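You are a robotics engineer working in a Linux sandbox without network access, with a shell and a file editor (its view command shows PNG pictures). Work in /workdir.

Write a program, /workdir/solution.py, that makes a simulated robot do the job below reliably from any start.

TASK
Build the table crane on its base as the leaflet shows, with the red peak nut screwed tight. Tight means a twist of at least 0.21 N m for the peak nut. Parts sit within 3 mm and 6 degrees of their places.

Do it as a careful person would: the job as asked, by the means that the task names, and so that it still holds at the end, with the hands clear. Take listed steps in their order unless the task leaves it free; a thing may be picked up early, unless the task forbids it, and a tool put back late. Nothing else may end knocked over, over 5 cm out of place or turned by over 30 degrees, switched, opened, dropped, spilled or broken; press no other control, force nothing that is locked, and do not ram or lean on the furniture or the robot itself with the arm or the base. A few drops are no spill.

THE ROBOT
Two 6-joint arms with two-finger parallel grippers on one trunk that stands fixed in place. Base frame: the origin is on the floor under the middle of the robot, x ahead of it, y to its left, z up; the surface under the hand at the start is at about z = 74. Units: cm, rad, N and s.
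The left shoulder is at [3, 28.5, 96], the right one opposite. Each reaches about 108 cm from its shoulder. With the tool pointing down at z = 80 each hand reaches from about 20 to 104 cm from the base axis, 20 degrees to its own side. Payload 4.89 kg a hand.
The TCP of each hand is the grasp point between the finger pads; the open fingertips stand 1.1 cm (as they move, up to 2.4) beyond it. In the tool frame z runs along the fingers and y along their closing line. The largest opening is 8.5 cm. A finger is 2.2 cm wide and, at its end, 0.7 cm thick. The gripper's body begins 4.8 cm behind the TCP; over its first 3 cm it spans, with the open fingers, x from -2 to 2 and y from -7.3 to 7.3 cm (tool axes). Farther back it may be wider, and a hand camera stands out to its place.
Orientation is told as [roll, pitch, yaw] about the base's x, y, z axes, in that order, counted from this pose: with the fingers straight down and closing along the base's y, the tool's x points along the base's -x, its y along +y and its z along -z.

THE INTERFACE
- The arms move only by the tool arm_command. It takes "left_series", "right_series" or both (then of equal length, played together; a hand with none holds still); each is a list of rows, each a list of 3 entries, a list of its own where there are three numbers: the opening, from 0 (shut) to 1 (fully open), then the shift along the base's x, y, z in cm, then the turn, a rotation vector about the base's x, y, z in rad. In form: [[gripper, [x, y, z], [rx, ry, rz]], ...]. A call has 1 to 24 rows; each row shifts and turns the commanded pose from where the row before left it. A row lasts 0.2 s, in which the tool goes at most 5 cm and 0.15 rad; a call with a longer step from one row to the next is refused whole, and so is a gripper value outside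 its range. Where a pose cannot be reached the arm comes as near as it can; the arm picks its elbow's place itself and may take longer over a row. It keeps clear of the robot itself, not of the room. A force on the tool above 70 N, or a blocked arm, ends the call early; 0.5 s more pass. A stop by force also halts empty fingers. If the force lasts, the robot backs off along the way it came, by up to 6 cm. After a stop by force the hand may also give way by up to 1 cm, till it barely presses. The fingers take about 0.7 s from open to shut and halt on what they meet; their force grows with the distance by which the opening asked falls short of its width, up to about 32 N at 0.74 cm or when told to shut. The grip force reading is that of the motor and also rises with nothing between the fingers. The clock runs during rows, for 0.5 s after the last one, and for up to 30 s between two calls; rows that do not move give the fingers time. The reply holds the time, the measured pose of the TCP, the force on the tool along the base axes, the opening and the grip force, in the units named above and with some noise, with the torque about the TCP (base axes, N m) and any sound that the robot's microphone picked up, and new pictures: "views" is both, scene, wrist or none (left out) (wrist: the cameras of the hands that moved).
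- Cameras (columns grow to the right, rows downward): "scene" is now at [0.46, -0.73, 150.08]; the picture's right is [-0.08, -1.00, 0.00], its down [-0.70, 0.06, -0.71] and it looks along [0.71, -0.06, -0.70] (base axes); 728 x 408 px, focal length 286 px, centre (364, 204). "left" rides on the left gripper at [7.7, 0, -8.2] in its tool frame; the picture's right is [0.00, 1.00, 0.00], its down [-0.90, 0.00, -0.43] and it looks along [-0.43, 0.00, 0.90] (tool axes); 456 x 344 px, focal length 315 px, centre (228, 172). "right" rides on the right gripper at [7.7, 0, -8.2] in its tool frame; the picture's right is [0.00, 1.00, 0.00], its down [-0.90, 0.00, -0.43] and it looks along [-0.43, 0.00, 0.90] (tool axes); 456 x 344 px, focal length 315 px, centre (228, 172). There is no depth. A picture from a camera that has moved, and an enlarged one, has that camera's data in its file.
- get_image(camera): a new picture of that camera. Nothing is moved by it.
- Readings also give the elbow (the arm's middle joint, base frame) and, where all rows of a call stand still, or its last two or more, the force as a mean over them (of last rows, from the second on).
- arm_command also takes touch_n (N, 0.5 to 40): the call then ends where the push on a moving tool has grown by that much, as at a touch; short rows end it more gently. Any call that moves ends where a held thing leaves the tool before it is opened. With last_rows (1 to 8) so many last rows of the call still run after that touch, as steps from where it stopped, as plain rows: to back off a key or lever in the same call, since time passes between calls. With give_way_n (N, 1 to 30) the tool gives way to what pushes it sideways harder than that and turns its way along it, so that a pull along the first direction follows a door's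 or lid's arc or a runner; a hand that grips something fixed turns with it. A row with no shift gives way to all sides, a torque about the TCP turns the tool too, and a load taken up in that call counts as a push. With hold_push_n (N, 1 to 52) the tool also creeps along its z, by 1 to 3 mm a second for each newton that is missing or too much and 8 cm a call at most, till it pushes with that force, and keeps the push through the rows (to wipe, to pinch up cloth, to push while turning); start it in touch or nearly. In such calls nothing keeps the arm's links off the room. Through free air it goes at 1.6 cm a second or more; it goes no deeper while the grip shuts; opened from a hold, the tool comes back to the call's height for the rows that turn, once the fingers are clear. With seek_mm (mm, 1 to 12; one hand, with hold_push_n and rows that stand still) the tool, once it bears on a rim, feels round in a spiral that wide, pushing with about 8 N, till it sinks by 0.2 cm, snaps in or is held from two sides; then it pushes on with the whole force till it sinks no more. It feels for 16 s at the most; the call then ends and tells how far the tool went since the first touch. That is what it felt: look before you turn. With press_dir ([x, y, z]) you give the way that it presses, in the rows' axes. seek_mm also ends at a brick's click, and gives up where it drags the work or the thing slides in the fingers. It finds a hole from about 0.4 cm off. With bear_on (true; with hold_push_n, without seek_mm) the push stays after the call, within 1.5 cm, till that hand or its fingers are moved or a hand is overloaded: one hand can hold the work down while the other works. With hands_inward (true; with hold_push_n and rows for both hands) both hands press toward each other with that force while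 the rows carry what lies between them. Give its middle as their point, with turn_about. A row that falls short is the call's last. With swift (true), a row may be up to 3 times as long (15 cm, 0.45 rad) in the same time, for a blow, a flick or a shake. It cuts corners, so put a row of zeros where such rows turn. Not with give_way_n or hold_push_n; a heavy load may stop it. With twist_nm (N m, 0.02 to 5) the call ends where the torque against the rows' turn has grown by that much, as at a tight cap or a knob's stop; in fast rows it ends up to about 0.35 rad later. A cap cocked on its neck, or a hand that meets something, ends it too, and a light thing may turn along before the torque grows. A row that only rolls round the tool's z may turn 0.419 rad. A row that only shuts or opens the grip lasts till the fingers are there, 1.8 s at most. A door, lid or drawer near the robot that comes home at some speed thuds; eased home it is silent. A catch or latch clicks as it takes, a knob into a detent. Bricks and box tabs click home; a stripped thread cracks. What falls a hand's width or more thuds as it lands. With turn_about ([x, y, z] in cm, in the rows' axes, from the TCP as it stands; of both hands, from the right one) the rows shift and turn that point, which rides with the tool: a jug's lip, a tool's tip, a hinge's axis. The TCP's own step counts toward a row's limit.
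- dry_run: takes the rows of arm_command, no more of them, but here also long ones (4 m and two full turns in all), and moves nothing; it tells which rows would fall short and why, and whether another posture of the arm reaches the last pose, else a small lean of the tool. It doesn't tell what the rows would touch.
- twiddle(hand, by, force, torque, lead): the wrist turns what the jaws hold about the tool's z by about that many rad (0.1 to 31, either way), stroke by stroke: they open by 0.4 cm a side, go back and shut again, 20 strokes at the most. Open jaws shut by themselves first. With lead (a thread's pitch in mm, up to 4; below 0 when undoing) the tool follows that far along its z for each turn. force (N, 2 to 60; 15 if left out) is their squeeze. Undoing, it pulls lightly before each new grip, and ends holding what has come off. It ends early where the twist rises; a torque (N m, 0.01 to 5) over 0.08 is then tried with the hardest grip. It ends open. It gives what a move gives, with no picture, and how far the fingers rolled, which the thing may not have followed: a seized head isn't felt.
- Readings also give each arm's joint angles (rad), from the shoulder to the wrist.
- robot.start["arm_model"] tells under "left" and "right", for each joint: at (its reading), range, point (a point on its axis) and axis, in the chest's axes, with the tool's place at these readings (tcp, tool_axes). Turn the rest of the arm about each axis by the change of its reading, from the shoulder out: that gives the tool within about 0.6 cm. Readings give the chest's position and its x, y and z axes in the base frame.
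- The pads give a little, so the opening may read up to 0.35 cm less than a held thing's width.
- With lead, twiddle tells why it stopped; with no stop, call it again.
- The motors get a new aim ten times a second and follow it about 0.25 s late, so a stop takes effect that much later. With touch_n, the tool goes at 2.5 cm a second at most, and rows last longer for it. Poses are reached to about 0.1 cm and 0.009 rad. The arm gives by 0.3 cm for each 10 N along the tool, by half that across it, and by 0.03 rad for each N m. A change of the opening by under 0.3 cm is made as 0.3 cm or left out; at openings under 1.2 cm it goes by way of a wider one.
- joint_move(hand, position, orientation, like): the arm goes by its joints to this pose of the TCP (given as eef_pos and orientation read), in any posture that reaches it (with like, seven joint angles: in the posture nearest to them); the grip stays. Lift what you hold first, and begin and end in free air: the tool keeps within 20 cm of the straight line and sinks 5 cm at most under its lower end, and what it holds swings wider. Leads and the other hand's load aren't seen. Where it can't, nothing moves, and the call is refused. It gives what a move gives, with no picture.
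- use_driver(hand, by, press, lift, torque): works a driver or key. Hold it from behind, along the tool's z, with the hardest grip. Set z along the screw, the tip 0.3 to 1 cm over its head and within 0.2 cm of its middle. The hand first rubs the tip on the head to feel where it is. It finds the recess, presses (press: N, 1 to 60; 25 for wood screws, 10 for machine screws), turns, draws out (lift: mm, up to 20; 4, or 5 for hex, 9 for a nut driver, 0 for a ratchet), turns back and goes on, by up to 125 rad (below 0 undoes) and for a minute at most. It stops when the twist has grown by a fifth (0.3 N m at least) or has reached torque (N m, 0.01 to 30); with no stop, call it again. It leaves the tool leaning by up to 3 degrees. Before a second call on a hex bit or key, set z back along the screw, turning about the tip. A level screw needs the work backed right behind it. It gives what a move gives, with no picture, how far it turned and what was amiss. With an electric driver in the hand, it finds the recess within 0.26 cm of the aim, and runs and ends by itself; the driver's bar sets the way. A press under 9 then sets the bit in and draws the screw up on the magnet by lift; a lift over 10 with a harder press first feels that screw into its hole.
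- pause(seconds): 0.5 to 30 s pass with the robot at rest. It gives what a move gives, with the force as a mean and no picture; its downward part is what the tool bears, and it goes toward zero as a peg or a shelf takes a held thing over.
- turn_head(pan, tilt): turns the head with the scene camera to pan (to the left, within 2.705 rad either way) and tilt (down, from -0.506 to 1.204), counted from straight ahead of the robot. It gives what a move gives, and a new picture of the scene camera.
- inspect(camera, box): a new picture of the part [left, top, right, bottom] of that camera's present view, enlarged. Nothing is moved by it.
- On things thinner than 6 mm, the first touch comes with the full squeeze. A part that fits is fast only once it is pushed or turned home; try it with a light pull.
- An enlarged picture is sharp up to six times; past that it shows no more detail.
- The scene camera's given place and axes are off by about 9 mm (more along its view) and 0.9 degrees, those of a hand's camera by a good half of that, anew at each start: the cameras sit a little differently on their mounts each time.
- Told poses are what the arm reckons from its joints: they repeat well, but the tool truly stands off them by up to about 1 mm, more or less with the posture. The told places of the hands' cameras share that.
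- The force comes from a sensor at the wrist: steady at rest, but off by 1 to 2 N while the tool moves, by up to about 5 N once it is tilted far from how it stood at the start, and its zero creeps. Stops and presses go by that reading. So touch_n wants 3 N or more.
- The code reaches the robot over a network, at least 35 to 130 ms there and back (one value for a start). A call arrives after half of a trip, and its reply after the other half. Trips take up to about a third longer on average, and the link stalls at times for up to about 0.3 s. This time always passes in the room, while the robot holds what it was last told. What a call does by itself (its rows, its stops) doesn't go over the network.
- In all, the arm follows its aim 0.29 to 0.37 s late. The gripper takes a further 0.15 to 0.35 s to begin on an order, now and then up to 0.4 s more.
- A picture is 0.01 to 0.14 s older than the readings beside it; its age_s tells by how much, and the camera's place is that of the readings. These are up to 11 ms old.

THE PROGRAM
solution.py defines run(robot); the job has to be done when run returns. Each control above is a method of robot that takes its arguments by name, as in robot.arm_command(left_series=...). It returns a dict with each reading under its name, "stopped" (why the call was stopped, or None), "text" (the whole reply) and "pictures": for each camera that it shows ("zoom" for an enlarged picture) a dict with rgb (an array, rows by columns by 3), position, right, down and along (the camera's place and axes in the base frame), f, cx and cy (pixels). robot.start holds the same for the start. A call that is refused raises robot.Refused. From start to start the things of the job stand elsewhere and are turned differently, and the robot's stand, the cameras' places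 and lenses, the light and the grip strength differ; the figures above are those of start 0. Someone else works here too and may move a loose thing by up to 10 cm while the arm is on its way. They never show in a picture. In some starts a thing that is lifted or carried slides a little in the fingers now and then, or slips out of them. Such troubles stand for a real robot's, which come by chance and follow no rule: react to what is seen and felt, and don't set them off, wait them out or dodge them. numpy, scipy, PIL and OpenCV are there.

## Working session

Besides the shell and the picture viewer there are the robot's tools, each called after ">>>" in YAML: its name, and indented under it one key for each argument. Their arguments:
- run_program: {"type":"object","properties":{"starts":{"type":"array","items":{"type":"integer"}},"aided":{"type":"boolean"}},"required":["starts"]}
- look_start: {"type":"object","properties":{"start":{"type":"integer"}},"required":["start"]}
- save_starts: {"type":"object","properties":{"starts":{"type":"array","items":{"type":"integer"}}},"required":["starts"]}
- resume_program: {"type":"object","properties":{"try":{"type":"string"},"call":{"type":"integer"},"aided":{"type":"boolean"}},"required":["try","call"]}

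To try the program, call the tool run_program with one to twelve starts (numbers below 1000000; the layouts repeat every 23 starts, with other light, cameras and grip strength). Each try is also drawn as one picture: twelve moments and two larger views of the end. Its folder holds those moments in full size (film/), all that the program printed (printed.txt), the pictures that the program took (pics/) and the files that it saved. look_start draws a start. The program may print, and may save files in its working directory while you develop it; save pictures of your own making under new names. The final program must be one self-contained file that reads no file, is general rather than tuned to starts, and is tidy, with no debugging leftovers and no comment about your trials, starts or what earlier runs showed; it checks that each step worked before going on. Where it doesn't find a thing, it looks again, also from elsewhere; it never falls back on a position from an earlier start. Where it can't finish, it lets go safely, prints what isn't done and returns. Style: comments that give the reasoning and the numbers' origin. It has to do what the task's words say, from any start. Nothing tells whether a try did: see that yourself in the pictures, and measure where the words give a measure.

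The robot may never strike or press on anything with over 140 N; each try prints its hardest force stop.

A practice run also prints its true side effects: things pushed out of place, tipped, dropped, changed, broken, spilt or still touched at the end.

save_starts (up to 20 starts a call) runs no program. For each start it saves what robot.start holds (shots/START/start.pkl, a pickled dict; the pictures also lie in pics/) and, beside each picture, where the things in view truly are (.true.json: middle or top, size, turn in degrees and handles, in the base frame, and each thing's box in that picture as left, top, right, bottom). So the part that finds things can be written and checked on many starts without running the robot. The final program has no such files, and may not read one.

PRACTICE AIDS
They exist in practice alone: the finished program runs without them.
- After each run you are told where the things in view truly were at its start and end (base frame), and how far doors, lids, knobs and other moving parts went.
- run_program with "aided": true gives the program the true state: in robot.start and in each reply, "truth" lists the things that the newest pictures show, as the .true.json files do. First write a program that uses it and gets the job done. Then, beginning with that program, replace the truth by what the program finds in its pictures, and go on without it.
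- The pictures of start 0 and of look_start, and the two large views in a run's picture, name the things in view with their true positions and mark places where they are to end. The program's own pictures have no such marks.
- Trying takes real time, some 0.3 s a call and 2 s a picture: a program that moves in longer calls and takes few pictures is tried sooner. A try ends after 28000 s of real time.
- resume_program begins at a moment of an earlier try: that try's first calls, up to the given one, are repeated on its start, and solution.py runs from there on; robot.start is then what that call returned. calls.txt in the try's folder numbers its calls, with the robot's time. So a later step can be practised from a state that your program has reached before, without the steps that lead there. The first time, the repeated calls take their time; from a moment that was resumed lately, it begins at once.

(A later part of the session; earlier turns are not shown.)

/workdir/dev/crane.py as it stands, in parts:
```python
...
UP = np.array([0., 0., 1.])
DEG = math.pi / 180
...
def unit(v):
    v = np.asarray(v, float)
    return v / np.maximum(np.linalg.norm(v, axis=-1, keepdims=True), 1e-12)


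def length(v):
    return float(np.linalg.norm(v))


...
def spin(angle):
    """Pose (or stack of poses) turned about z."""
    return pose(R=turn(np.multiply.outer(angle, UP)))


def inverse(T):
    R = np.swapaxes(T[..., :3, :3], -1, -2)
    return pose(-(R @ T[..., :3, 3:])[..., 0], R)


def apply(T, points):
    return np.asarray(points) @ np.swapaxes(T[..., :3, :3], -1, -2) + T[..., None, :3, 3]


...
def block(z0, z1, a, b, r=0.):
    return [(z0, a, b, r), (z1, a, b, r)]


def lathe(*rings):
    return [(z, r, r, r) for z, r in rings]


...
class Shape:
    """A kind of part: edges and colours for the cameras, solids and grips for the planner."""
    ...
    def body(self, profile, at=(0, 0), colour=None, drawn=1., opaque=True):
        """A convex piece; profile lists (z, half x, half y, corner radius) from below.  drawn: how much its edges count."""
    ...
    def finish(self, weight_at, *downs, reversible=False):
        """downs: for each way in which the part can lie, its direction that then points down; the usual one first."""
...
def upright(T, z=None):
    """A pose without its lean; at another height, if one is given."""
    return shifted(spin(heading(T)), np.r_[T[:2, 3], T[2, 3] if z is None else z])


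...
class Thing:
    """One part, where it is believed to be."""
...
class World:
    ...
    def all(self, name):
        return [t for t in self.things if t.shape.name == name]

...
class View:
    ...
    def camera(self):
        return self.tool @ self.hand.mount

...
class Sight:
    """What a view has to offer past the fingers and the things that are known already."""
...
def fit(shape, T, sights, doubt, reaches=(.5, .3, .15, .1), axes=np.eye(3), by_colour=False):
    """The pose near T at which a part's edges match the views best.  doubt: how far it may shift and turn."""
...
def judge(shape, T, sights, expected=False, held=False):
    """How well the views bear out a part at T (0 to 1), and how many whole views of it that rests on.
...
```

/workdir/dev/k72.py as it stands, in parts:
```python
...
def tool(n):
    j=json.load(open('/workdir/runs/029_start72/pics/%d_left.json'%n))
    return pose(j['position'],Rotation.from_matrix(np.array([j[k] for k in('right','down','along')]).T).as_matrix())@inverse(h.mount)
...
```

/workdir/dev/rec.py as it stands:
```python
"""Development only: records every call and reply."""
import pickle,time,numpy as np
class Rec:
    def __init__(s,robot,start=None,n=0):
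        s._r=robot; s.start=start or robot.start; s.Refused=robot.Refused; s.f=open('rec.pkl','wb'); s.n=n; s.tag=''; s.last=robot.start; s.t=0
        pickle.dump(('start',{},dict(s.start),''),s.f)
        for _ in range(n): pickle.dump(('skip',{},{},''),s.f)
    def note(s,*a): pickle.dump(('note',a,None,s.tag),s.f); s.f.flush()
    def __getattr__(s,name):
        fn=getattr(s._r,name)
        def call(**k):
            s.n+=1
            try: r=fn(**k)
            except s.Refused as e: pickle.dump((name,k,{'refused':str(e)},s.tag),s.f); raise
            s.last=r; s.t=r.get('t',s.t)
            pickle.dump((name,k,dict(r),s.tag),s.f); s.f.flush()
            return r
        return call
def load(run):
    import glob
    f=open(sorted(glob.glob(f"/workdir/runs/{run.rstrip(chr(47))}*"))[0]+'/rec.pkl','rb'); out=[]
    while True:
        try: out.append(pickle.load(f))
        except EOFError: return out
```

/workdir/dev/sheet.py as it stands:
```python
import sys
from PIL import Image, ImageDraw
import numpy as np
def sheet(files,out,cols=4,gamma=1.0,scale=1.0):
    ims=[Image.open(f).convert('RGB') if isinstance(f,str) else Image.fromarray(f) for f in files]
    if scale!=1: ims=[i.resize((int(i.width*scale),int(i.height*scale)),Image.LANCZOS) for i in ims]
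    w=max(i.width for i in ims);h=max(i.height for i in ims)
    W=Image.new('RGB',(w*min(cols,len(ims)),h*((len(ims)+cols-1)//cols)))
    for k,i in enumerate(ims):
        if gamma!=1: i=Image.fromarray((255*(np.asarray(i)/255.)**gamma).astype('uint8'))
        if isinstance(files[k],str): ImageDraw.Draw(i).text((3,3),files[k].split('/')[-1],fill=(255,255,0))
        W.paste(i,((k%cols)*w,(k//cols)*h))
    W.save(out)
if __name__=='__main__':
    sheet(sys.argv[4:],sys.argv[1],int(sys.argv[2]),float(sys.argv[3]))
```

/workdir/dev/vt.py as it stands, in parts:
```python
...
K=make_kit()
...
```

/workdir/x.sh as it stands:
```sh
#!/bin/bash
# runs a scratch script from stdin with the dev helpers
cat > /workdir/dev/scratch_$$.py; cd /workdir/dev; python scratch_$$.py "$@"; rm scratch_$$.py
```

```bash
cd /workdir && awk '$1>=335 && $1<=445' runs/031_start77/notes.txt | grep -v " way " | cut -c1-170 | sed -n '1,22p;62,100p'; awk '$1>=168 && $1<=200' runs/031_start77/notes.txt | cut -c1-170
```

```text
338   842 2178 refit cab 0.90 [0.13 0.01]
339   846 2182 at pick None [0.04 0.05 0.09]
340   847 2185 gap 3.00 3.00
340   847 2185 draw in [0.00] False
343   854 2206 built deck 0.72 0.27 [0.14 0.03 0.00] [-0.15 0.20 -0.77]
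343   854 2207 in hand cab 0.86 [0.00 0.01 0.01] [-0.01 0.01 -0.05] 3.00
345   857 2216 built deck 0.75 0.46 [0.02 -0.00 -0.02] [0.31 0.03 -0.64]
345   857 2216 in hand cab 0.84 [0.01 -0.00 -0.01] [-0.00 0.05 -0.02] 3.00
346   859 2220 above [0.02 -0.01 1.69]
347   861 2229 stop  (right hand): the force on the tool changed by  [1.50 -0.20 1.20]
348   861 2231 gauge 0.51 0.45 [-0.03 0.00 -0.00]
348   861 2231 ease 0.65 stopped in row 9 (right hand): the force on the  [-0.01 0.03 0.94]
352   868 2254 built deck 0.74 0.27 [-0.02 0.02 0.02] [-0.28 -0.03 0.51]
352   868 2255 in hand cab 0.85 [0.01 -0.00 -0.01] [0.04 -0.00 -0.04] 3.00
354   871 2265 built deck 0.77 0.46 [-0.00 0.01 -0.02] [0.26 -0.02 -0.19]
354   871 2265 in hand cab 0.85 [0.02 -0.00 -0.03] [0.07 0.07 0.04] 3.00
355   873 2269 above [0.05 -0.04 1.75]
356   875 2278 stop  (right hand): the force on the tool changed by  [1.30 -0.70 1.20]
357   875 2280 gauge 0.50 0.46 [0.03 -0.03 -0.03]
357   875 2280 ease 0.65 stopped in row 8 (right hand): the force on the  [0.05 0.02 1.11]
361   882 2302 built deck 0.73 0.29 [0.05 0.03 0.02] [-0.25 -0.03 -0.30]
361   882 2302 in hand cab 0.86 [-0.00 -0.00 0.00] [0.02 0.02 0.05] 3.00
407   954 2541 in hand cab 0.85 [0.01 -0.00 -0.02] [0.08 -0.15 0.00] 3.00
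408   958 2548 stop 3 (right hand): the force on the tool changed by [1.30 -0.70 1.10]
408   958 2548 down [-0.01 -0.00 0.07]
411   961 2555 refit cab 0.89 [0.09 0.00]
420   979 2588 refit counterweight 0.81 [0.31 0.02]
420   979 2589 move left cab True 0.34 10.00 9.88 
425   995 2615 refit cab 0.91 [0.01 0.02]
426   998 2619 at pick None [0.00 0.04 0.01]
427   999 2622 gap 3.00 3.00
427   999 2622 draw in [0.00] False
431  1016 2661 built deck 0.80 0.35 [-0.15 -0.00 -0.01] [-0.01 0.02 1.10]
431  1016 2661 in hand cab 0.84 [0.02 0.02 -0.03] [0.11 0.18 -0.11] 3.00
433  1017 2666 built deck 0.80 0.67 [0.02 0.01 -0.00] [0.06 -0.06 -0.11]
433  1017 2667 in hand cab 0.85 [0.01 0.00 -0.02] [0.09 0.14 -0.07] 3.00
434  1019 2670 above [-0.03 -0.01 1.74]
436  1022 2681 gauge 0.63 0.65 [-0.02 -0.00 -0.01]
436  1022 2681 ease 0.65 None [0.02 0.03 0.61]
438  1024 2696 gauge 0.63 0.64 [-0.01 -0.03 0.00]
438  1024 2696 ease 0.15 None [0.04 0.03 0.16]
444  1032 2713 built deck 0.82 0.59 [-0.02 -0.02 0.02] [-0.37 0.05 -0.02]
444  1032 2714 rival 0.91 0.91 0.22
444  1032 2714 seated cab 0.91 2.00 [-0.00 -0.05 0.04] [0.17 -0.05 -0.09]
444  1032 2715 move right hook True 1.53 50.00 30.16 
168   333  784 way 1 3.00 6.40
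170   338  793 refit deck 0.75 [0.09 0.01]
170   338  793 refit deck 0.72 [0.09 0.01]
170   338  793 refit deck 0.69 [0.09 0.01]
171   341  798 at pick None [0.03 0.00 -0.01]
172   343  802 gap 5.34 5.36
172   343  802 draw in [1.00] False
172   343  803 way 2 1.60 5.34
175   353  825 built mast 0.90 0.55 [0.13 0.02 0.01] [-0.10 -0.07 0.56]
175   353  825 in hand deck 0.66 [0.05 0.03 0.08] [0.23 -5.42 3.74] 5.34
175   353  825 way 1 3.00 5.34
177   356  834 in hand deck 0.46 [0.03 0.04 -0.03] [-0.14 -0.10 0.28] 5.30
177   356  834 !! Step 8: it is not clear how the deck sits in the fingers.
177   356  835 way 1 3.00 5.30
179   360  848 in hand deck 0.44 [0.01 0.04 0.01] [-0.05 -0.04 0.11] 5.30
179   360  848 way 1 3.00 5.30
181   363  855 in hand deck 0.44 [0.01 0.03 0.01] [-0.06 -0.06 0.14] 5.30
181   363  855 way 1 3.00 5.30
183   368  866 stop 4 (left hand): the force on the tool changed by  [0.20 -0.50 0.20]
183   368  866 down [-0.00 -0.02 0.10]
184   369  868 way 1 3.00 6.36
186   371  873 refit deck 0.70 [0.06 0.11]
186   371  873 refit deck 0.84 [0.06 0.15]
187   373  875 way 1 3.00 8.50
189   376  882 way 1 3.00 8.50
191   380  889 move right deck True 0.12 10.00 9.96 
191   380  889 way 1 3.00 8.50
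193   386  900 way 1 3.00 6.32
195   391  909 refit deck 0.71 [0.10 0.01]
195   391  909 refit deck 0.68 [0.10 0.01]
195   391  909 refit deck 0.65 [0.10 0.01]
196   394  914 at pick None [0.05 -0.05 0.00]
197   396  919 gap 5.34 5.36
197   396  919 draw in [1.00] False
197   396  919 way 2 1.60 5.34
200   403  934 built mast 0.88 0.66 [-0.03 -0.01 -0.02] [0.06 0.12 -0.98]
200   403  935 in hand deck 0.71 [-0.00 -0.01 -0.02] [-0.04 -0.06 -0.04] 5.34
200   403  935 way 1 0.60 5.34
```

```bash
cd /workdir && awk '$1>=318 && $1<=338' runs/031_start77/notes.txt | cut -c1-170; ./x.sh <<'EOF'
import rec, numpy as np
from sheet import sheet
L=[x for x in rec.load('031_start77') if x[0]!='note'][1:]
ims=[]
for n in list(range(343,351))+list(range(433,440)):
    nm,k,r,tag=L[n-1]
    s='right' if n<400 else 'left'
    tr={t['name']:t for t in r.get('truth',[])} if r.get('truth') else {}
    print(n,nm,np.round(r.get(s+'_eef_pos',[0]),2),r.get(s+'_orientation'),r.get(s+'_wrist_force'),r.get(s+'_torque'))
    if nm=='get_image':
        ims.append(r['pictures'][s]['rgb'])
        for a,t in tr.items():
            if 'cab' in a or 'deck' in a: print('      ',a,{k:v for k,v in t.items() if k not in('name','box')})
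sheet(ims,'/workdir/pics/o.png',3,.8)
EOF
```

```text
318   808 2104 gap 2.61 2.60
318   808 2104 draw in [0.00] False
318   808 2104 way 3 1.65 2.61
321   816 2122 built jib 0.88 0.33 [0.03 0.05 -0.05] [0.24 0.16 -0.00]
321   816 2123 in hand winch 0.84 [-0.00 0.01 0.00] [0.01 -0.03 -0.03] 2.61
321   816 2123 way 1 0.59 2.61
323   818 2127 built jib 0.79 0.50 [-0.01 -0.00 -0.02] [0.20 0.12 -0.03]
323   818 2128 in hand winch 0.85 [0.00 -0.01 0.02] [-0.01 -0.02 -0.05] 2.61
323   818 2128 way 1 0.58 2.61
324   820 2132 above [0.08 -0.00 1.56]
326   822 2139 gauge 0.57 0.54 [-0.01 -0.01 -0.01]
326   822 2139 ease 0.45 None [0.00 -0.02 0.40]
328   824 2145 gauge 0.57 0.55 [-0.01 0.01 -0.01]
328   824 2145 ease 0.15 None [0.01 -0.04 0.19]
329   826 2149 way 1 3.00 3.55
332   830 2156 way 1 3.00 8.46
334   832 2161 built jib 0.82 1.01 [0.00 -0.00 0.06] [-0.55 -0.12 0.06]
334   832 2162 rival 0.80 0.67 5.57
334   832 2162 seated winch 0.80 1.56 [0.00 -0.01 -0.01] [-0.45 -0.61 0.46]
334   832 2164 move right cab True 0.50 10.00 10.23 
334   832 2164 way 1 3.00 8.46
336   839 2173 way 1 3.00 4.06
338   842 2178 refit cab 0.90 [0.13 0.01]
343 get_image [0] None None None
       slewing deck {'centre': [80.6, 5.5, 94.5], 'size': [5.4, 8.1, 5.5], 'yaw': -176.0, 'tilt': 0, 'foot_top_z': [91.8, 97.3]}
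       crane cab {'centre': [77.5, 7.9, 98.2], 'size': [3.0, 2.8, 3.0], 'yaw': 4.0, 'tilt': 1, 'foot_top_z': [96.6, 99.7]}
344 arm_command [80.38  7.81 99.18] [-0.002, 0.18, -1.515] [1.5, -0.3, -0.2] [0.02, 0.19, 0.05]
345 get_image [0] None None None
       slewing deck {'centre': [80.6, 5.5, 94.5], 'size': [5.4, 8.1, 5.5], 'yaw': -176.0, 'tilt': 0, 'foot_top_z': [91.8, 97.3]}
       crane cab {'centre': [80.4, 7.9, 97.3], 'size': [3.0, 2.8, 3.0], 'yaw': 3.0, 'tilt': 1, 'foot_top_z': [95.8, 98.8]}
346 arm_command [80.41  7.8  99.09] [0.0, 0.171, -1.532] [1.6, -0.6, 0.0] [0.05, 0.2, 0.05]
347 arm_command [80.38  7.84 98.34] [0.0, 0.171, -1.532] [1.5, -0.2, 1.2] [0.08, 0.16, 0.04]
348 get_image [0] None None None
       slewing deck {'centre': [80.6, 5.4, 94.5], 'size': [5.4, 8.1, 5.5], 'yaw': -177.0, 'tilt': 0, 'foot_top_z': [91.8, 97.3]}
       crane cab {'centre': [80.4, 7.9, 96.5], 'size': [3.0, 2.8, 3.0], 'yaw': 2.0, 'tilt': 1, 'foot_top_z': [95.0, 98.0]}
349 arm_command [80.41  7.83 99.36] [0.0, 0.171, -1.532] [1.5, -0.5, 0.0] [0.05, 0.18, 0.02]
350 arm_command [80.33  7.73 99.13] [0.0, 0.171, -1.532] [1.1, 0.2, 0.2] [-0.05, 0.14, 0.04]
433 get_image [0] None None None
       slewing deck {'centre': [80.6, 5.4, 94.5], 'size': [5.4, 8.1, 5.5], 'yaw': -178.0, 'tilt': 0, 'foot_top_z': [91.8, 97.3]}
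       crane cab {'centre': [80.5, 7.8, 97.3], 'size': [3.0, 2.8, 3.0], 'yaw': -178.0, 'tilt': 0, 'foot_top_z': [95.8, 98.8]}
434 arm_command [80.49  8.09 99.  ] [0.005, -0.186, -1.532] [-0.1, 0.8, -1.0] [-0.1, -0.02, 0.02]
435 arm_command [80.54  8.13 97.87] [0.005, -0.185, -1.524] [-0.3, 1.3, -1.4] [-0.13, -0.05, 0.01]
436 get_image [0] None None None
       slewing deck {'centre': [80.6, 5.3, 94.6], 'size': [5.4, 8.1, 5.5], 'yaw': -178.0, 'tilt': 0, 'foot_top_z': [91.8, 97.3]}
       crane cab {'centre': [80.6, 7.9, 96.1], 'size': [3.0, 2.8, 3.0], 'yaw': -177.0, 'tilt': 0, 'foot_top_z': [94.6, 97.6]}
437 arm_command [80.56  8.13 97.42] [-0.003, -0.185, -1.53] [0.2, 0.7, -0.9] [-0.03, 0.01, 0.01]
438 get_image [0] None None None
       slewing deck {'centre': [80.6, 5.3, 94.5], 'size': [5.4, 8.1, 5.5], 'yaw': -178.0, 'tilt': 0, 'foot_top_z': [91.8, 97.3]}
       crane cab {'centre': [80.5, 7.9, 95.7], 'size': [3.0, 2.8, 3.0], 'yaw': -178.0, 'tilt': 0, 'foot_top_z': [94.2, 97.2]}
439 arm_command [80.56  8.13 97.43] [-0.003, -0.185, -1.53] [0.0, 0.4, -0.2] [-0.03, -0.02, 0.02]
```

```bash
cd /workdir && ./x.sh <<'EOF'
import rec, numpy as np
from sheet import sheet
L=[x for x in rec.load('031_start77') if x[0]!='note'][1:]
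ims=[]
for n in (348,357,366,375,384,393,402,436,438,444):
    nm,k,r,tag=L[n-1]; p=L[n-2][2]; q=L[n-3][2]
    s='right' if n<410 else 'left'
    tr={t['name']:t for t in r.get('truth',[])} if r.get('truth') else {}
    print(n,np.round(p.get(s+'_eef_pos',[0]),2),p.get(s+'_orientation'),q.get(s+'_wrist_force'),p.get(s+'_wrist_force'),p.get(s+'_torque'),(p['stopped'] or '')[16:130])
    ims.append(r['pictures'][s]['rgb'])
    print('     ',[(t['centre'],t['yaw'],t['tilt']) for a,t in tr.items() if 'cab' in a or 'deck' in a or 'nut' in a])
sheet([ims[i] for i in (0,3,4,5,7,9)],'/workdir/pics/o.png',3,.8)
EOF
```

```text
348 [80.38  7.84 98.34] [0.0, 0.171, -1.532] [1.6, -0.6, 0.0] [1.5, -0.2, 1.2] [0.08, 0.16, 0.04]  (right hand): the force on the tool changed by as much as was asked; the commanded pose now lies on the row's lin
      [([80.6, 5.4, 94.5], -177.0, 0), ([80.4, 7.9, 96.5], 2.0, 1), ([80.7, 4.1, 98.5], 119.0, 0)]
357 [80.46  7.63 98.46] [0.007, 0.171, -1.524] [1.4, -0.3, 0.2] [1.3, -0.7, 1.2] [0.06, 0.17, 0.04]  (right hand): the force on the tool changed by as much as was asked; the commanded pose now lies on the row's lin
      [([80.6, 5.4, 94.5], -177.0, 0), ([80.5, 7.7, 96.6], 3.0, 0), ([80.7, 4.1, 98.5], 118.0, 0)]
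366 [80.41  7.82 98.29] [0.003, 0.17, -1.543] [0.8, -0.2, 0.3] [1.5, -0.3, 0.2] [0.07, 0.17, 0.03]  (right hand): the force on the tool changed by as much as was asked; the commanded pose now lies on the row's lin
      [([80.6, 5.4, 94.5], -177.0, 0), ([80.5, 7.9, 96.4], 2.0, 0), ([80.7, 4.0, 98.5], 118.0, 0)]
375 [80.49  7.77 98.33] [0.011, 0.175, -1.527] [1.2, -0.5, 0.5] [1.5, -0.3, 0.7] [0.06, 0.23, 0.06]  (right hand): the force on the tool changed by as much as was asked; the commanded pose now lies on the row's lin
      [([80.6, 5.4, 94.5], -177.0, 0), ([80.6, 7.9, 96.5], 2.0, 0), ([80.7, 4.0, 98.5], 118.0, 0)]
384 [80.4   7.76 98.34] [0.01, 0.174, -1.544] [1.2, -0.3, 0.0] [1.5, -0.2, 1.7] [0.08, 0.14, 0.04]  (right hand): the force on the tool changed by as much as was asked; the commanded pose now lies on the row's lin
      [([80.6, 5.4, 94.5], -178.0, 0), ([80.5, 7.9, 96.5], 2.0, 0), ([80.7, 4.0, 98.5], 118.0, 0)]
393 [80.41  7.38 98.3 ] [0.01, 0.164, -1.545] [1.3, -0.7, -0.1] [1.6, -0.6, 1.3] [0.06, 0.21, 0.04] 0 (right hand): the force on the tool changed by as much as was asked; the commanded pose now lies on the row's li
      [([80.6, 5.6, 94.6], -178.0, 5), ([80.5, 7.5, 96.4], 2.0, 0), ([80.7, 4.6, 98.6], 118.0, 5)]
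402 [80.43  8.06 98.48] [-0.002, 0.164, -1.538] [1.3, -0.4, 0.2] [0.8, -0.6, 1.6] [0.06, 0.08, 0.03]  (right hand): the force on the tool changed by as much as was asked; the commanded pose now lies on the row's lin
      [([80.6, 5.4, 94.5], -178.0, 0), ([80.5, 8.2, 96.6], 2.0, 1), ([80.7, 4.0, 98.5], 118.0, 0)]
436 [80.54  8.13 97.87] [0.005, -0.185, -1.524] [-0.1, 0.8, -1.0] [-0.3, 1.3, -1.4] [-0.13, -0.05, 0.01] 
      [([80.6, 5.3, 94.6], -178.0, 0), ([80.6, 7.9, 96.1], -177.0, 0), ([80.7, 4.0, 98.5], 118.0, 0)]
438 [80.56  8.13 97.42] [-0.003, -0.185, -1.53] None [0.2, 0.7, -0.9] [-0.03, 0.01, 0.01] 
      [([80.6, 5.3, 94.5], -178.0, 0), ([80.5, 7.9, 95.7], -178.0, 0), ([80.7, 4.0, 98.5], 118.0, 0)]
444 [ 80.87  12.62 105.53] [-0.091, -0.515, -1.377] [-0.4, 0.6, -0.8] [-1.0, 0.8, -1.1] [-0.14, -0.17, 0.09] 
      [([80.6, 5.4, 94.5], -178.0, 0), ([80.5, 7.9, 95.6], -178.0, 0), ([80.7, 4.0, 98.5], 118.0, 0)]
```

View /workdir/pics/o.png

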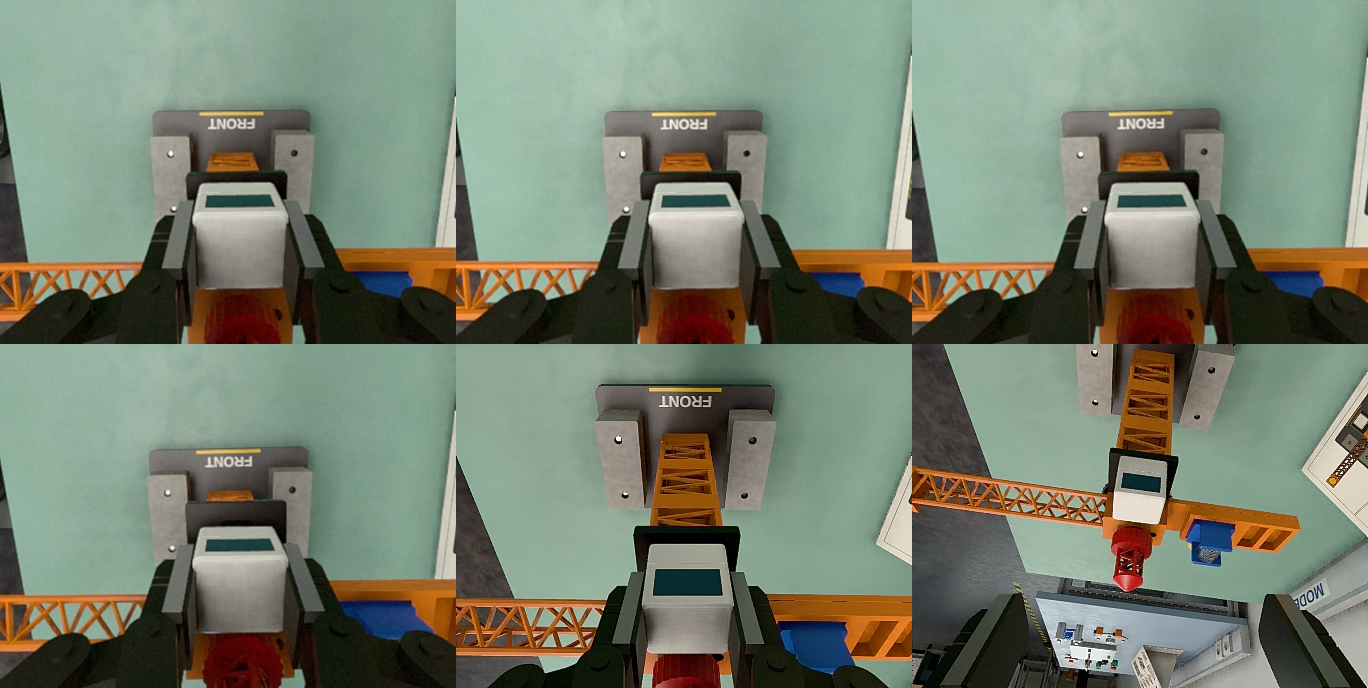

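```bash
cd /workdir && cat dev/final_err.py | head -30; ls runs | tr '\n' ' '; tail -n 30 runs/029_start20/printed.txt | cut -c1-200
```

```text
"""Development only: true end errors against the base's frame."""
from vt import *
import glob,os
def last_truth(run):
    T={}
    for name,k,r,tag in rec.load(run)[-60:]:
        if name=='get_image' and r.get('truth'):
            for x in r['truth']: T[x.get('id',x['name']+str(np.round(x['centre'][:3],0)))]=x
    return list(T.values())
if __name__=='__main__':
  for d in sorted(sum((glob.glob('/workdir/runs/%s*'%a) for a in sys.argv[1:]),[])):
    run=d.split('/')[-1]+'/'
    L=[r['truth'] for name,k,r,tag in rec.load(run) if name=='get_image' and r.get('truth')][-2:]
    X=L[0]+L[1]
    if 'show' in os.environ: print(X[0])
    b=[x for x in X if x['name']=='crane base'][-1]
    B=shifted(spin(b['yaw']*DEG if 'yaw' in b else b['turn']*DEG),np.r_[b['centre'][:2],0])
    out=[]
    for nm,at in(('hook block',(17.5,0)),('crane cab',(0,-3.9)),('peak nut',(0,0)),('crane winch',(-5.7,0)),('crane jib',(3.6,0))):
        c=[x for x in X if x['name']==nm]
        if c: out.append('%s %s'%(nm.split()[-1],(apply(inverse(B),np.array([c[-1]['centre']]))[0,:2]-at).round(2)))
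    j=[x for x in X if x['name']=='crane jib'][-1]
    print(run,*out,'twist %.1f'%((j.get('yaw',j.get('turn'))-b.get('yaw',b.get('turn'))+180)%360-180),'tilt',j['tilt'])
002_start0 003_start0 004_start0 005_start1 006_start19 007_start1 008_start1 009_start24 009_start47 010_start47 011_start10 011_start11 011_start13 011_start18 011_start2 011_start3 011_start5 011_start8 012_start2 013_start2 014_start0 014_start1 014_start10 014_start18 014_start19 014_start2 015_start2 016_start1 016_start10 016_start19 016_start3 016_start5 016_start8 017_start1 017_start10 017_start4 017_start6 018_start6 019_start6 020_start12 020_start14 020_start15 020_start16 020_start7 020_start9 021_start17 021_start23 021_start26 021_start27 021_start33 021_start41 021_start42 022_start17 022_start23 022_start26 022_start27 022_start33 022_start41 022_start42 023_start25 023_start28 023_start29 023_start31 023_start34 023_start36 023_start70 024_start30 024_start32 024_start35 024_start37 024_start38 024_start39 024_start40 025_start0 025_start1 025_start2 025_start3 026_start46 026_start48 026_start49 026_start50 026_start51 026_start52 026_start53 027_start54 027_start55 027_start56 027_start57 027_start58 027_start59 027_start60 028_start60 028_start61 028_start62 028_start63 028_start64 028_start65 028_start69 029_start20 029_start21 029_start22 029_start72 029_start73 029_start74 029_start75 031_start20 031_start43 031_start44 031_start45 031_start72 031_start76 031_start77 mock_0_1 mock_10_2 mock_10_4 mock_11_2 mock_13_1 mock_14_2 mock_1_1 mock_2_2 mock_3_1 mock_4_0 mock_6_1 mock_7_1 mock_9_2 mock_9_3 Step 9: the jib does not go in.
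The crane is built and its nut is tight.
```

```bash
cd /workdir && timeout 560 ./x.sh <<'EOF'
import rec, numpy as np, glob, re, os
for d in sorted(glob.glob('/workdir/runs/0[123]*/notes.txt')):
    run=d.split('/')[-2]
    if run[:3]<'016': continue
    cur=None;E=[]
    for l in open(d):
        w=l.split()
        if len(w)<5: continue
        if w[3]=='move': cur=w[5]; side=w[4]
        if w[3]=='ease' and cur=='cab' and w[4]=='0.65': E.append((int(w[0]),side,'None' in l,re.findall(r'\[.*\]',l)[-1]))
    if not E: continue
    try: L=[x for x in rec.load(run+'/') if x[0]!='note'][1:]
    except Exception as e: print(run,e); continue
    out=[]
    for n,side,ok,rest in E:
        tr={t['name']:t for t in L[n-1][2].get('truth') or []}
        c,k=tr.get('crane cab'),tr.get('slewing deck')
        if c and k: out.append('%s %s rel %d'%(side,'ok' if ok else 'STOP'+rest,(c['yaw']-k['yaw']+90)%360-90))
        else: out.append('%s %s'%(side,'ok' if ok else 'STOP'))
    print(run,out)
EOF
```

```text
018_start6 ['right ok rel 180']
019_start6 ['right ok rel 180']
020_start12 ['left ok rel 0']
020_start14 ['left ok rel 180']
020_start15 ['right ok rel 180']
020_start16 ['right ok rel 180']
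020_start7 ['right ok rel 0']
020_start9 ['left ok rel 180']
022_start17 ['right ok rel 0']
022_start23 ['right ok rel -1']
022_start26 ['right ok rel 180']
022_start27 ['right ok rel 0']
022_start33 ['left STOP[0.01 -0.00 0.98] rel 0', 'left ok rel 0']
022_start41 ['right ok rel 179']
022_start42 ['left ok rel 180']
026_start46 ['right ok rel 0']
026_start48 ['right ok rel 0']
026_start49 ['right STOP[0.00 0.00 1.06] rel 181', 'right STOP[-0.09 -0.04 1.05] rel 181', 'right ok rel 180']
026_start50 ['right STOP[0.00 -0.01 0.92] rel 0', 'right STOP[-0.03 0.02 1.05] rel 0', 'right ok rel 0']
026_start51 ['right ok rel 1']
026_start52 ['right ok rel 180']
026_start53 ['right ok rel 0']
027_start54 ['right ok rel 180']
027_start55 ['left ok rel 180']
027_start56 ['left ok rel 0']
027_start57 ['right STOP[0.03 -0.00 0.97] rel 180', 'right STOP[0.04 -0.03 0.99] rel 180', 'right ok rel 180']
027_start58 ['left STOP[-0.02 -0.00 1.03] rel 0', 'left STOP[0.01 0.01 0.92] rel 1', 'left ok rel 1']
027_start59 ['right ok rel 180']
028_start60 ['right ok rel 1']
028_start61 ['right ok rel 180']
028_start62 ['right STOP[0.05 -0.04 0.91] rel 179', 'right STOP[0.03 -0.00 1.09] rel 180', 'right ok rel 180']
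028_start63 ['right ok rel 0']
028_start64 ['right ok rel 180']
028_start65 ['left STOP[-0.04 0.06 0.95] rel 180', 'left STOP[-0.00 -0.01 1.09] rel 181', 'left ok rel 180']
028_start69 ['right STOP[0.00 0.01 0.81] rel 1', 'right STOP[-0.05 -0.06 0.94] rel 0', 'right ok rel 0']
031_start20 ['right ok rel 179']
031_start43 ['right STOP[0.03 0.02 1.02] rel 180', 'right STOP[0.02 0.03 1.03] rel 179', 'right ok rel 179']
031_start44 ['right ok rel 180']
031_start45 ['right ok rel 0']
031_start76 ['right ok rel 1']
031_start77 ['right STOP[-0.01 0.03 0.94] rel 179', 'right STOP[0.05 0.02 1.11] rel 180', 'right STOP[0.02 -0.07 0.95] rel 179', 'right STOP[-0.04 0.04 0.99] rel 179', 'right STOP[0.05 0.02 0.99] rel 180', 'right STOP[-0.05 -0.05 0.89] rel 180', 'right STOP[-0.01 0.02 1.08] rel 180', 'left ok rel 1']
```

```bash
cd /workdir && timeout 560 ./x.sh <<'EOF'
import rec, numpy as np, glob, re, os, collections
np.set_printoptions(precision=3,suppress=True,linewidth=200)
S=collections.defaultdict(list);TR=collections.defaultdict(list);A=collections.defaultdict(list)
for d in sorted(glob.glob('/workdir/runs/0[123]*/notes.txt')):
    run=d.split('/')[-2]
    if run[:3]<'020': continue
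    cur=None;tries=0
    for l in open(d):
        w=l.split()
        if len(w)<5: continue
        f=[float(x) for x in re.findall(r'-?\d+\.\d+',l)]
        if w[3]=='move': cur=w[5]; tries=0
        if w[3]=='above': tries+=1
        if w[3]=='seated' and f[0]>.6: S[w[4]].append(f[2:5]); A[w[4]].append(tries)
    try: L=[r['truth'] for name,k,r,tag in rec.load(run+'/')[-40:] if name=='get_image' and r.get('truth')]
    except Exception: continue
    if not L: continue
    X={t['name']:t for T in L for t in T}
    if all(k in X for k in('crane cab','peak nut','crane jib','crane winch','hook block')) and X['peak nut']['centre'][2]>98:
        a=np.radians(X['crane jib']['yaw']); R=np.array([[np.cos(a),np.sin(a)],[-np.sin(a),np.cos(a)]])
        for k in('crane cab','crane winch','hook block','slewing deck','crane jib'):
            if k in X: TR[k].append(R@(np.array(X[k]['centre'][:2])-X['peak nut']['centre'][:2]))
for k,v in S.items(): print(k,len(v),np.median(v,0),np.std(v,0),'tries',sorted(collections.Counter(A[k]).items()))
for k,v in TR.items(): print(k,len(v),np.mean(v,0),np.std(v,0))
EOF
```

```text
slab 162 [0.   0.   0.02] [0.027 0.03  0.042] tries [(1, 161), (3, 1)]
mast 123 [ 0.    0.   -0.01] [0.063 0.072 0.048] tries [(1, 121), (2, 2)]
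deck 41 [-0.02  0.03 -0.08] [0.028 0.064 0.053] tries [(1, 41)]
jib 41 [0.01 0.   0.13] [0.077 0.018 0.052] tries [(1, 40), (3, 1)]
winch 39 [ 0.   -0.01  0.  ] [0.036 0.036 0.021] tries [(1, 39)]
cab 39 [ 0.   -0.07  0.04] [0.028 0.063 0.051] tries [(1, 30), (2, 1), (3, 8)]
hook 39 [0.03 0.   0.  ] [0.057 0.021 0.023] tries [(1, 36), (3, 3)]
counterweight 78 [ 0.    0.   -0.01] [0.037 0.032 0.026] tries [(1, 58), (2, 3), (3, 17)]
crane cab 39 [ 0.055 -3.877] [0.087 0.05 ]
crane winch 39 [-5.676  0.002] [0.056 0.066]
hook block 39 [17.502  0.016] [0.058 0.094]
slewing deck 39 [ 0.032 -1.347] [0.051 0.044]
crane jib 39 [3.597 0.011] [0.039 0.047]
```

```bash
cd /workdir && timeout 560 ./x.sh <<'EOF'
from vt import *
import glob,re,collections,pickle
OUT=[]
NM={'cab':'crane cab','winch':'crane winch','hook':'hook block','counterweight':None}
for d in sorted(glob.glob('/workdir/runs/0[23]*/notes.txt')):
    run=d.split('/')[-2]
    cur=None;E=[];tries=0;new=False
    for l in open(d):
        w=l.split()
        if len(w)<5: continue
        if w[3]=='move': cur=w[5]; side=w[4]; tries=0; pitch=float(w[8])
        if w[3]=='gap': gap=float(w[4])
        if w[3]=='above': tries+=1; new=True
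        if w[3]=='ease' and new: new=False; E.append((int(w[0]),cur,side,tries,'None' in l,pitch,gap))
    if not E: continue
    R=rec.load(run+'/'); P={};n=0
    for name,k,r,tag in R[1:]:
        if name=='note': nt=k; continue
        n+=1
        if name=='get_image': P[n]=(nt,r.get('truth'))
    for n,cur,side,tries,ok,pitch,gap in E:
        if n not in P or not P[n][1]: continue
        m=max(k for k in P if k<n)
        (_,sd,tool,g,things,mount,table),T1=P[n]; T0=P[m][1]
        held=[Thing(K[a],b) for a,b,c in things if c][0]
        t1=min(T1,key=lambda t:length(np.array(t['centre'])-held.middle)+(0 if cur[:3] in t['name'] else 5))
        X={t['name']:t for t in T0}
        if 'crane jib' not in X or 'peak nut' not in X: continue
        a=X['crane jib']['yaw']*DEG
        # believed and true
        bj=[b for a_,b,c in things if a_=='jib'][0]; bd=[b for a_,b,c in things if a_=='deck'][0]
        tj=np.array(X['crane jib']['centre'])[:2]-spin(a)[:2,:2]@[3.6,0]
        tn=np.array(X['peak nut']['centre'])[:2]
        td=np.array(X['slewing deck']['centre'])[:2]-spin(a)[:2,:2]@[0,-1.36] if 'slewing deck' in X else tn
        axis=(tj+tn+td)/3
        bb=bd if cur=='cab' else bj
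        lo,hi=held.shape.corners.min(0),held.shape.corners.max(0)
        bh=apply(held.pose,[(lo+hi)/2])[0]
        along=unit(np.cross(tool[:3,1],UP))[:2]; acr=tool[:2,1]
        e_part=np.array(t1['centre'][:2])-bh[:2]; e_place=axis-bb[:2,3]
        OUT.append((run,cur,side,tries,ok,pitch,gap,e_part@along,e_place@along,e_part@acr,e_place@acr,t1['centre'][2]-bh[2],along@bj[:2,0],along@bj[:2,1],tool[:3,2]@np.r_[along,0]))
pickle.dump(OUT,open('/workdir/dev/bias.pkl','wb'))
for cur in NM:
  for ok in (True,False,None):
    a=np.array([o[7:] for o in OUT if o[1]==cur and o[3]==1 and ok in(None,o[4])])
    if len(a): print(cur,ok,len(a),'part',a[:,0].mean().round(3),'place',a[:,1].mean().round(3),'diff',(a[:,0]-a[:,1]).mean().round(3),(a[:,0]-a[:,1]).std().round(3),'| across',(a[:,2]-a[:,3]).mean().round(3),(a[:,2]-a[:,3]).std().round(3),'z',a[:,4].mean().round(3))
EOF
```

```text
cab True 30 part 0.018 place -0.075 diff 0.093 0.052 | across -0.005 0.049 z 0.008
cab False 10 part 0.048 place -0.073 diff 0.121 0.092 | across -0.013 0.068 z 0.03
cab None 40 part 0.026 place -0.075 diff 0.1 0.066 | across -0.007 0.055 z 0.014
winch True 39 part 0.017 place 0.014 diff 0.003 0.037 | across 0.002 0.052 z 0.044
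winch None 39 part 0.017 place 0.014 diff 0.003 0.037 | across 0.002 0.052 z 0.044
hook True 39 part 0.007 place -0.071 diff 0.078 0.071 | across 0.013 0.095 z 0.038
hook None 39 part 0.007 place -0.071 diff 0.078 0.071 | across 0.013 0.095 z 0.038
counterweight True 73 part 0.009 place -0.012 diff 0.021 0.055 | across 0.005 0.07 z 0.022
counterweight False 5 part 0.039 place -0.016 diff 0.055 0.063 | across 0.01 0.089 z 0.007
counterweight None 78 part 0.011 place -0.012 diff 0.023 0.056 | across 0.005 0.072 z 0.021
```

```bash
cd /workdir && ./x.sh <<'EOF'
import pickle,numpy as np
np.set_printoptions(precision=2,suppress=True,linewidth=200)
O=pickle.load(open('/workdir/dev/bias.pkl','rb'))
for cur in('cab','counterweight','hook'):
    print(cur)
    rows=[]
    for i,o in enumerate(O):
        if o[1]==cur and o[3]==1:
            j=i
            while j+1<len(O) and O[j+1][3]>1: j+=1
            rows.append((o[0],o[2],O[j][3],o[5],o[6],np.array([o[7]-o[8],o[9]-o[10]]),np.array(o[12:15])))
    if cur=='cab':
        for r in rows: print('  ',*r)
    else:
        import collections
        G=collections.defaultdict(list)
        for r in rows: G[(r[4].__round__(0),tuple(np.round(r[6][:2])+0),r[2]>1)].append(np.r_[r[5],r[6][2]])
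        for k,v in sorted(G.items()): print('  ',k,len(v),np.mean(v,0),np.std(v,0))
EOF
```

```text
cab
   020_start12 left 1 30.0 2.99 [ 0.07 -0.1 ] [-0.02  1.    0.5 ]
   020_start14 left 1 10.0 2.99 [ 0.13 -0.04] [-0.03  1.    0.18]
   020_start15 right 1 0.0 3.0 [ 0.08 -0.  ] [0.01 1.   0.01]
   020_start16 right 1 0.0 3.0 [-0.01  0.08] [-0.03  1.   -0.  ]
   020_start7 right 1 0.0 3.0 [0.06 0.03] [0.02 1.   0.  ]
   020_start9 left 1 20.0 3.0 [ 0.04 -0.09] [ 0.01 -1.   -0.33]
   022_start17 right 1 20.0 2.99 [0.1  0.05] [0.01 1.   0.35]
   022_start23 right 1 0.0 3.01 [0.07 0.06] [0.02 1.   0.  ]
   022_start26 right 1 40.0 3.0 [0.17 0.01] [-0.02  1.    0.65]
   022_start27 right 1 30.0 3.01 [ 0.16 -0.02] [0.01 1.   0.5 ]
   022_start33 left 2 50.0 2.99 [-0.05  0.05] [ 0.02 -1.   -0.77]
   022_start41 right 1 40.0 3.0 [ 0.1  -0.01] [0.   1.   0.65]
   022_start42 left 1 0.0 3.01 [ 0.06 -0.02] [0.02 1.   0.  ]
   026_start46 right 1 0.0 3.0 [ 0.08 -0.02] [0.02 1.   0.  ]
   026_start48 right 1 0.0 3.0 [0.08 0.05] [-0.01  1.    0.01]
   026_start49 right 3 40.0 2.99 [ 0.26 -0.01] [-0.03  1.    0.63]
   026_start50 right 3 30.0 3.01 [ 0.12 -0.07] [-0.   1.   0.5]
   026_start51 right 1 10.0 3.0 [ 0.07 -0.03] [ 0.    1.   -0.17]
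   026_start52 right 1 0.0 3.0 [ 0.09 -0.03] [-0.05  1.    0.  ]
   026_start53 right 1 0.0 3.01 [0.04 0.02] [-0.01  1.    0.  ]
   027_start54 right 1 10.0 3.0 [ 0.11 -0.11] [ 0.01  1.   -0.17]
   027_start55 left 1 20.0 3.0 [ 0.03 -0.01] [ 0.02 -1.   -0.34]
   027_start56 left 1 20.0 3.0 [ 0.24 -0.08] [-0.    1.    0.35]
   027_start57 right 3 0.0 3.0 [ 0.09 -0.01] [-0.07  1.    0.01]
   027_start58 left 3 30.0 3.0 [0.29 0.1 ] [-0.02  1.    0.5 ]
   027_start59 right 1 0.0 3.0 [0.02 0.06] [-0.02  1.   -0.01]
   028_start60 right 1 20.0 3.0 [ 0.07 -0.01] [ 0.    1.   -0.34]
   028_start61 right 1 0.0 3.0 [ 0.14 -0.05] [-0.04  1.    0.  ]
   028_start62 right 3 0.0 3.01 [0.09 0.02] [-0.01  1.   -0.  ]
   028_start63 right 1 20.0 3.0 [0.15 0.04] [0.   1.   0.35]
   028_start64 right 1 40.0 3.0 [ 0.13 -0.02] [-0.    1.    0.65]
   028_start65 left 3 0.0 3.01 [ 0.09 -0.06] [-0.  1. -0.]
   028_start69 right 3 0.0 3.0 [0.04 0.05] [ 0.01  1.   -0.  ]
   031_start20 right 1 40.0 3.0 [0.17 0.04] [-0.02  1.    0.65]
   031_start43 right 3 40.0 3.0 [ 0.13 -0.1 ] [0.   1.   0.65]
   031_start44 right 1 0.0 2.99 [ 0.13 -0.04] [ 0.    1.   -0.01]
   031_start45 right 1 0.0 3.0 [ 0.07 -0.  ] [-0.02  1.    0.  ]
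   031_start76 right 1 0.0 3.01 [0.1  0.01] [-0.01  1.    0.  ]
   031_start77 right 7 10.0 3.0 [ 0.14 -0.12] [ 0.01  1.   -0.17]
   031_start77 left 1 10.0 3.0 [0.05 0.08] [0.   1.   0.18]
counterweight
   (1.0, (np.float64(0.0), np.float64(1.0)), False) 3 [-0. -0. -0.] [0.03 0.03 0.  ]
   (3.0, (np.float64(-1.0), np.float64(0.0)), False) 18 [ 0.04 -0.04  0.18] [0.05 0.05 0.12]
   (3.0, (np.float64(-1.0), np.float64(0.0)), True) 3 [-0.07  0.01  0.05] [0.06 0.03 0.08]
   (3.0, (np.float64(1.0), np.float64(0.0)), False) 37 [0.01 0.04 0.  ] [0.05 0.06 0.12]
   (3.0, (np.float64(1.0), np.float64(0.0)), True) 17 [ 0.05 -0.01 -0.01] [0.05 0.09 0.16]
hook
   (2.0, (np.float64(-1.0), np.float64(0.0)), False) 24 [0.09 0.01 0.67] [0.06 0.09 0.06]
   (2.0, (np.float64(-1.0), np.float64(0.0)), True) 3 [0.16 0.09 0.68] [0.08 0.03 0.06]
   (2.0, (np.float64(1.0), np.float64(0.0)), False) 12 [0.03 0.   0.58] [0.06 0.11 0.07]
```

```bash
cd /workdir && timeout 570 ./x.sh <<'EOF'
from vt import *
import glob,re,collections,pickle
def mk(front,z0=1.8,z1=2.3):
    deck = Shape('deck', 1, 'black').body(block(0, 1.3, 2.2, 2.2, .2)).body(lathe((1.3, 2.68), (1.7, 2.68)))
    deck.body(block(z0, z1, 2.2, (front+2.2)/2, .1), (0, (2.2-front)/2))
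    deck.body(lathe((2.3, .4), (5.35, .4), (5.5, .3)), colour='any')
    deck.body(lathe((2.3, .3), (3.7, .3), (3.8, .2)), (-1.4, 0), 'any')
    deck.body(block(2.3, 3.15, .7, .7, .15) + [(3.3, .55, .55, .1)], (0, -3.9))
    return deck.finish((0, -.5, 1.6), -UP)
M={f:mk(*f) for f in((5.4,),(5.33,),(5.26,))}
R=[]
for d in sorted(glob.glob('/workdir/runs/0[23]*/notes.txt')):
    run=d.split('/')[-2]
    cur=None;ns=[];done=False
    for l in open(d):
        w=l.split()
        if len(w)<5: continue
        if w[3]=='move': cur=w[5]
        if w[3]=='built' and w[4]=='deck' and cur=='cab' and len(ns)<2: ns.append(int(w[0]))
    if len(ns)<2: continue
    try: V=load(run+'/',ns)
    except Exception as e: continue
    if len(V)<2 or not V[ns[0]].truth: continue
    X={t['name']:t for t in V[ns[1]].truth}
    if not all(k in X for k in('crane jib','peak nut','slewing deck')): continue
    a=X['crane jib']['yaw']*DEG
    axis=(np.array(X['crane jib']['centre'])[:2]-spin(a)[:2,:2]@[3.6,0]+np.array(X['peak nut']['centre'])[:2]+np.array(X['slewing deck']['centre'])[:2]-spin(a)[:2,:2]@[0,-1.35])/3
    sights=[Sight(v,[t for t in v.things if t.shape.name!='deck']) for v in V.values()]
    v=V[ns[1]]; T0=[t for t in v.things if t.shape.name=='deck'][0].pose; J=[t for t in v.things if t.shape.name=='jib'][0].pose
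    T0=upright(T0,v.table+17.8); row=[]
    for f,sh in M.items():
        T=fit(sh,T0,sights,[.5,.5,.03,.006,.006,.1],(.3,.15,.1))
        row+=[(apply(T,[[0,-3.9,2.3]])[0,:2]-axis)@spin(a)[:2,1]+3.9,judge(sh,T,sights,True)[0]]
    T=fit(K['jib'],J,[Sight(v,[t for t in v.things if t.shape.name!='jib']) for v in V.values()],[.5,.5,.03,.02,.02,.1],(.3,.15,.1))
    row+=[(T[:2,3]-axis)@spin(a)[:2,1],(J[:2,3]-axis)@spin(a)[:2,1], v.table-74, apply(inverse(T0),v.camera[None,:3,3])[0,1]]
    R.append(row)
R=np.array(R);R=R[np.argsort(R[:,-1])];print(R.round(2));print(R.mean(0),R.std(0))
EOF
```

```text
[[  0.14   0.54   0.06   0.55  -0.03   0.59   0.09  -0.05  -0.05 -16.61]
 [  0.15   0.43   0.07   0.46   0.02   0.49   0.14   0.03   0.01 -16.58]
 [  0.16   0.71   0.09   0.71   0.02   0.71   0.13   0.02   0.04 -16.28]
 [  0.12   0.55   0.05   0.56  -0.01   0.56   0.07  -0.01  -0.01 -16.02]
 [  0.15   0.5    0.07   0.51   0.01   0.53   0.13   0.03  -0.01 -15.99]
 [  0.14   0.66   0.07   0.65  -0.03   0.69   0.1    0.02  -0.01 -15.75]
 [  0.14   0.69   0.07   0.7    0.     0.69   0.08   0.04  -0.02 -15.62]
 [  0.19   0.52   0.11   0.54   0.04   0.55   0.13   0.01  -0.08 -15.34]
 [  0.16   0.65   0.08   0.65   0.02   0.65   0.11  -0.03  -0.02 -15.16]
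 [  0.2    0.58   0.13   0.59   0.06   0.6    0.15   0.06   0.01 -15.01]
 [  0.12   0.76   0.05   0.76  -0.01   0.76   0.11   0.07   0.03 -14.74]
 [  0.09   0.8    0.02   0.8   -0.05   0.8    0.07   0.04  -0.01 -14.62]
 [  0.14   0.75   0.07   0.75  -0.     0.76   0.13   0.    -0.04 -13.92]
 [  0.13   0.79   0.05   0.78  -0.01   0.78   0.15   0.06  -0.03 -12.43]
 [  0.02   0.76  -0.05   0.76  -0.12   0.75   0.08   0.01   0.   -12.42]
 [  0.06   0.79  -0.01   0.79  -0.08   0.78   0.07   0.07   0.01 -12.2 ]
 [  0.04   0.79  -0.03   0.79  -0.1    0.78  -0.     0.    -0.06 -12.16]
 [ -0.07   0.77  -0.14   0.76  -0.21   0.76  -0.08  -0.09  -0.05 -12.12]
 [  0.06   0.76  -0.01   0.76  -0.08   0.75   0.11  -0.02   0.   -12.05]
 [  0.     0.72  -0.07   0.72  -0.14   0.72  -0.04  -0.02  -0.01 -12.  ]
 [  0.04   0.81  -0.03   0.81  -0.1    0.81   0.06   0.03   0.01 -11.93]
 [  0.04   0.79  -0.03   0.78  -0.1    0.78   0.06   0.04  -0.04 -11.8 ]
 [ -0.02   0.78  -0.09   0.77  -0.16   0.77  -0.01   0.01  -0.03 -11.79]
 [  0.12   0.8    0.05   0.79  -0.01   0.79   0.14   0.07  -0.01 -11.65]
 [  0.04   0.8   -0.03   0.8   -0.1    0.78   0.06   0.     0.04 -11.63]
 [  0.05   0.77  -0.02   0.77  -0.09   0.76   0.11   0.04   0.05 -11.61]
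 [  0.12   0.75   0.05   0.75  -0.02   0.75   0.1    0.06   0.01 -11.53]
 [  0.02   0.79  -0.05   0.78  -0.12   0.78   0.05  -0.02   0.01 -11.26]
 [  0.03   0.77  -0.04   0.76  -0.11   0.76   0.1    0.    -0.   -11.25]
 [ -0.01   0.82  -0.08   0.81  -0.15   0.81   0.04   0.    -0.03 -11.21]
 [  0.05   0.76  -0.02   0.76  -0.09   0.75   0.15   0.02   0.06 -11.2 ]
 [  0.05   0.79  -0.02   0.79  -0.09   0.78   0.06  -0.04  -0.06 -11.  ]
 [  0.01   0.8   -0.05   0.81  -0.12   0.78   0.05  -0.01  -0.01  -9.85]
 [  0.08   0.76   0.01   0.75  -0.06   0.75   0.09  -0.02  -0.02  -9.8 ]
 [ -0.     0.75  -0.06   0.74  -0.13   0.73   0.05  -0.02  -0.07  -9.12]
 [  0.     0.86  -0.06   0.85  -0.13   0.83   0.    -0.    -0.01  -6.94]
 [  0.03   0.76  -0.04   0.76  -0.11   0.76  -0.01   0.03  -0.07  -6.05]
 [ -0.03   0.77  -0.04   0.76  -0.04   0.75  -0.02  -0.01  -0.02   0.12]
 [  0.02   0.82   0.02   0.83   0.02   0.81   0.     0.04   0.04   0.16]]
[  0.071   0.73    0.004   0.73   -0.062   0.729   0.072   0.012  -0.011 -11.959] [0.066 0.099 0.063 0.094 0.063 0.084 0.056 0.036 0.034 3.743]
```

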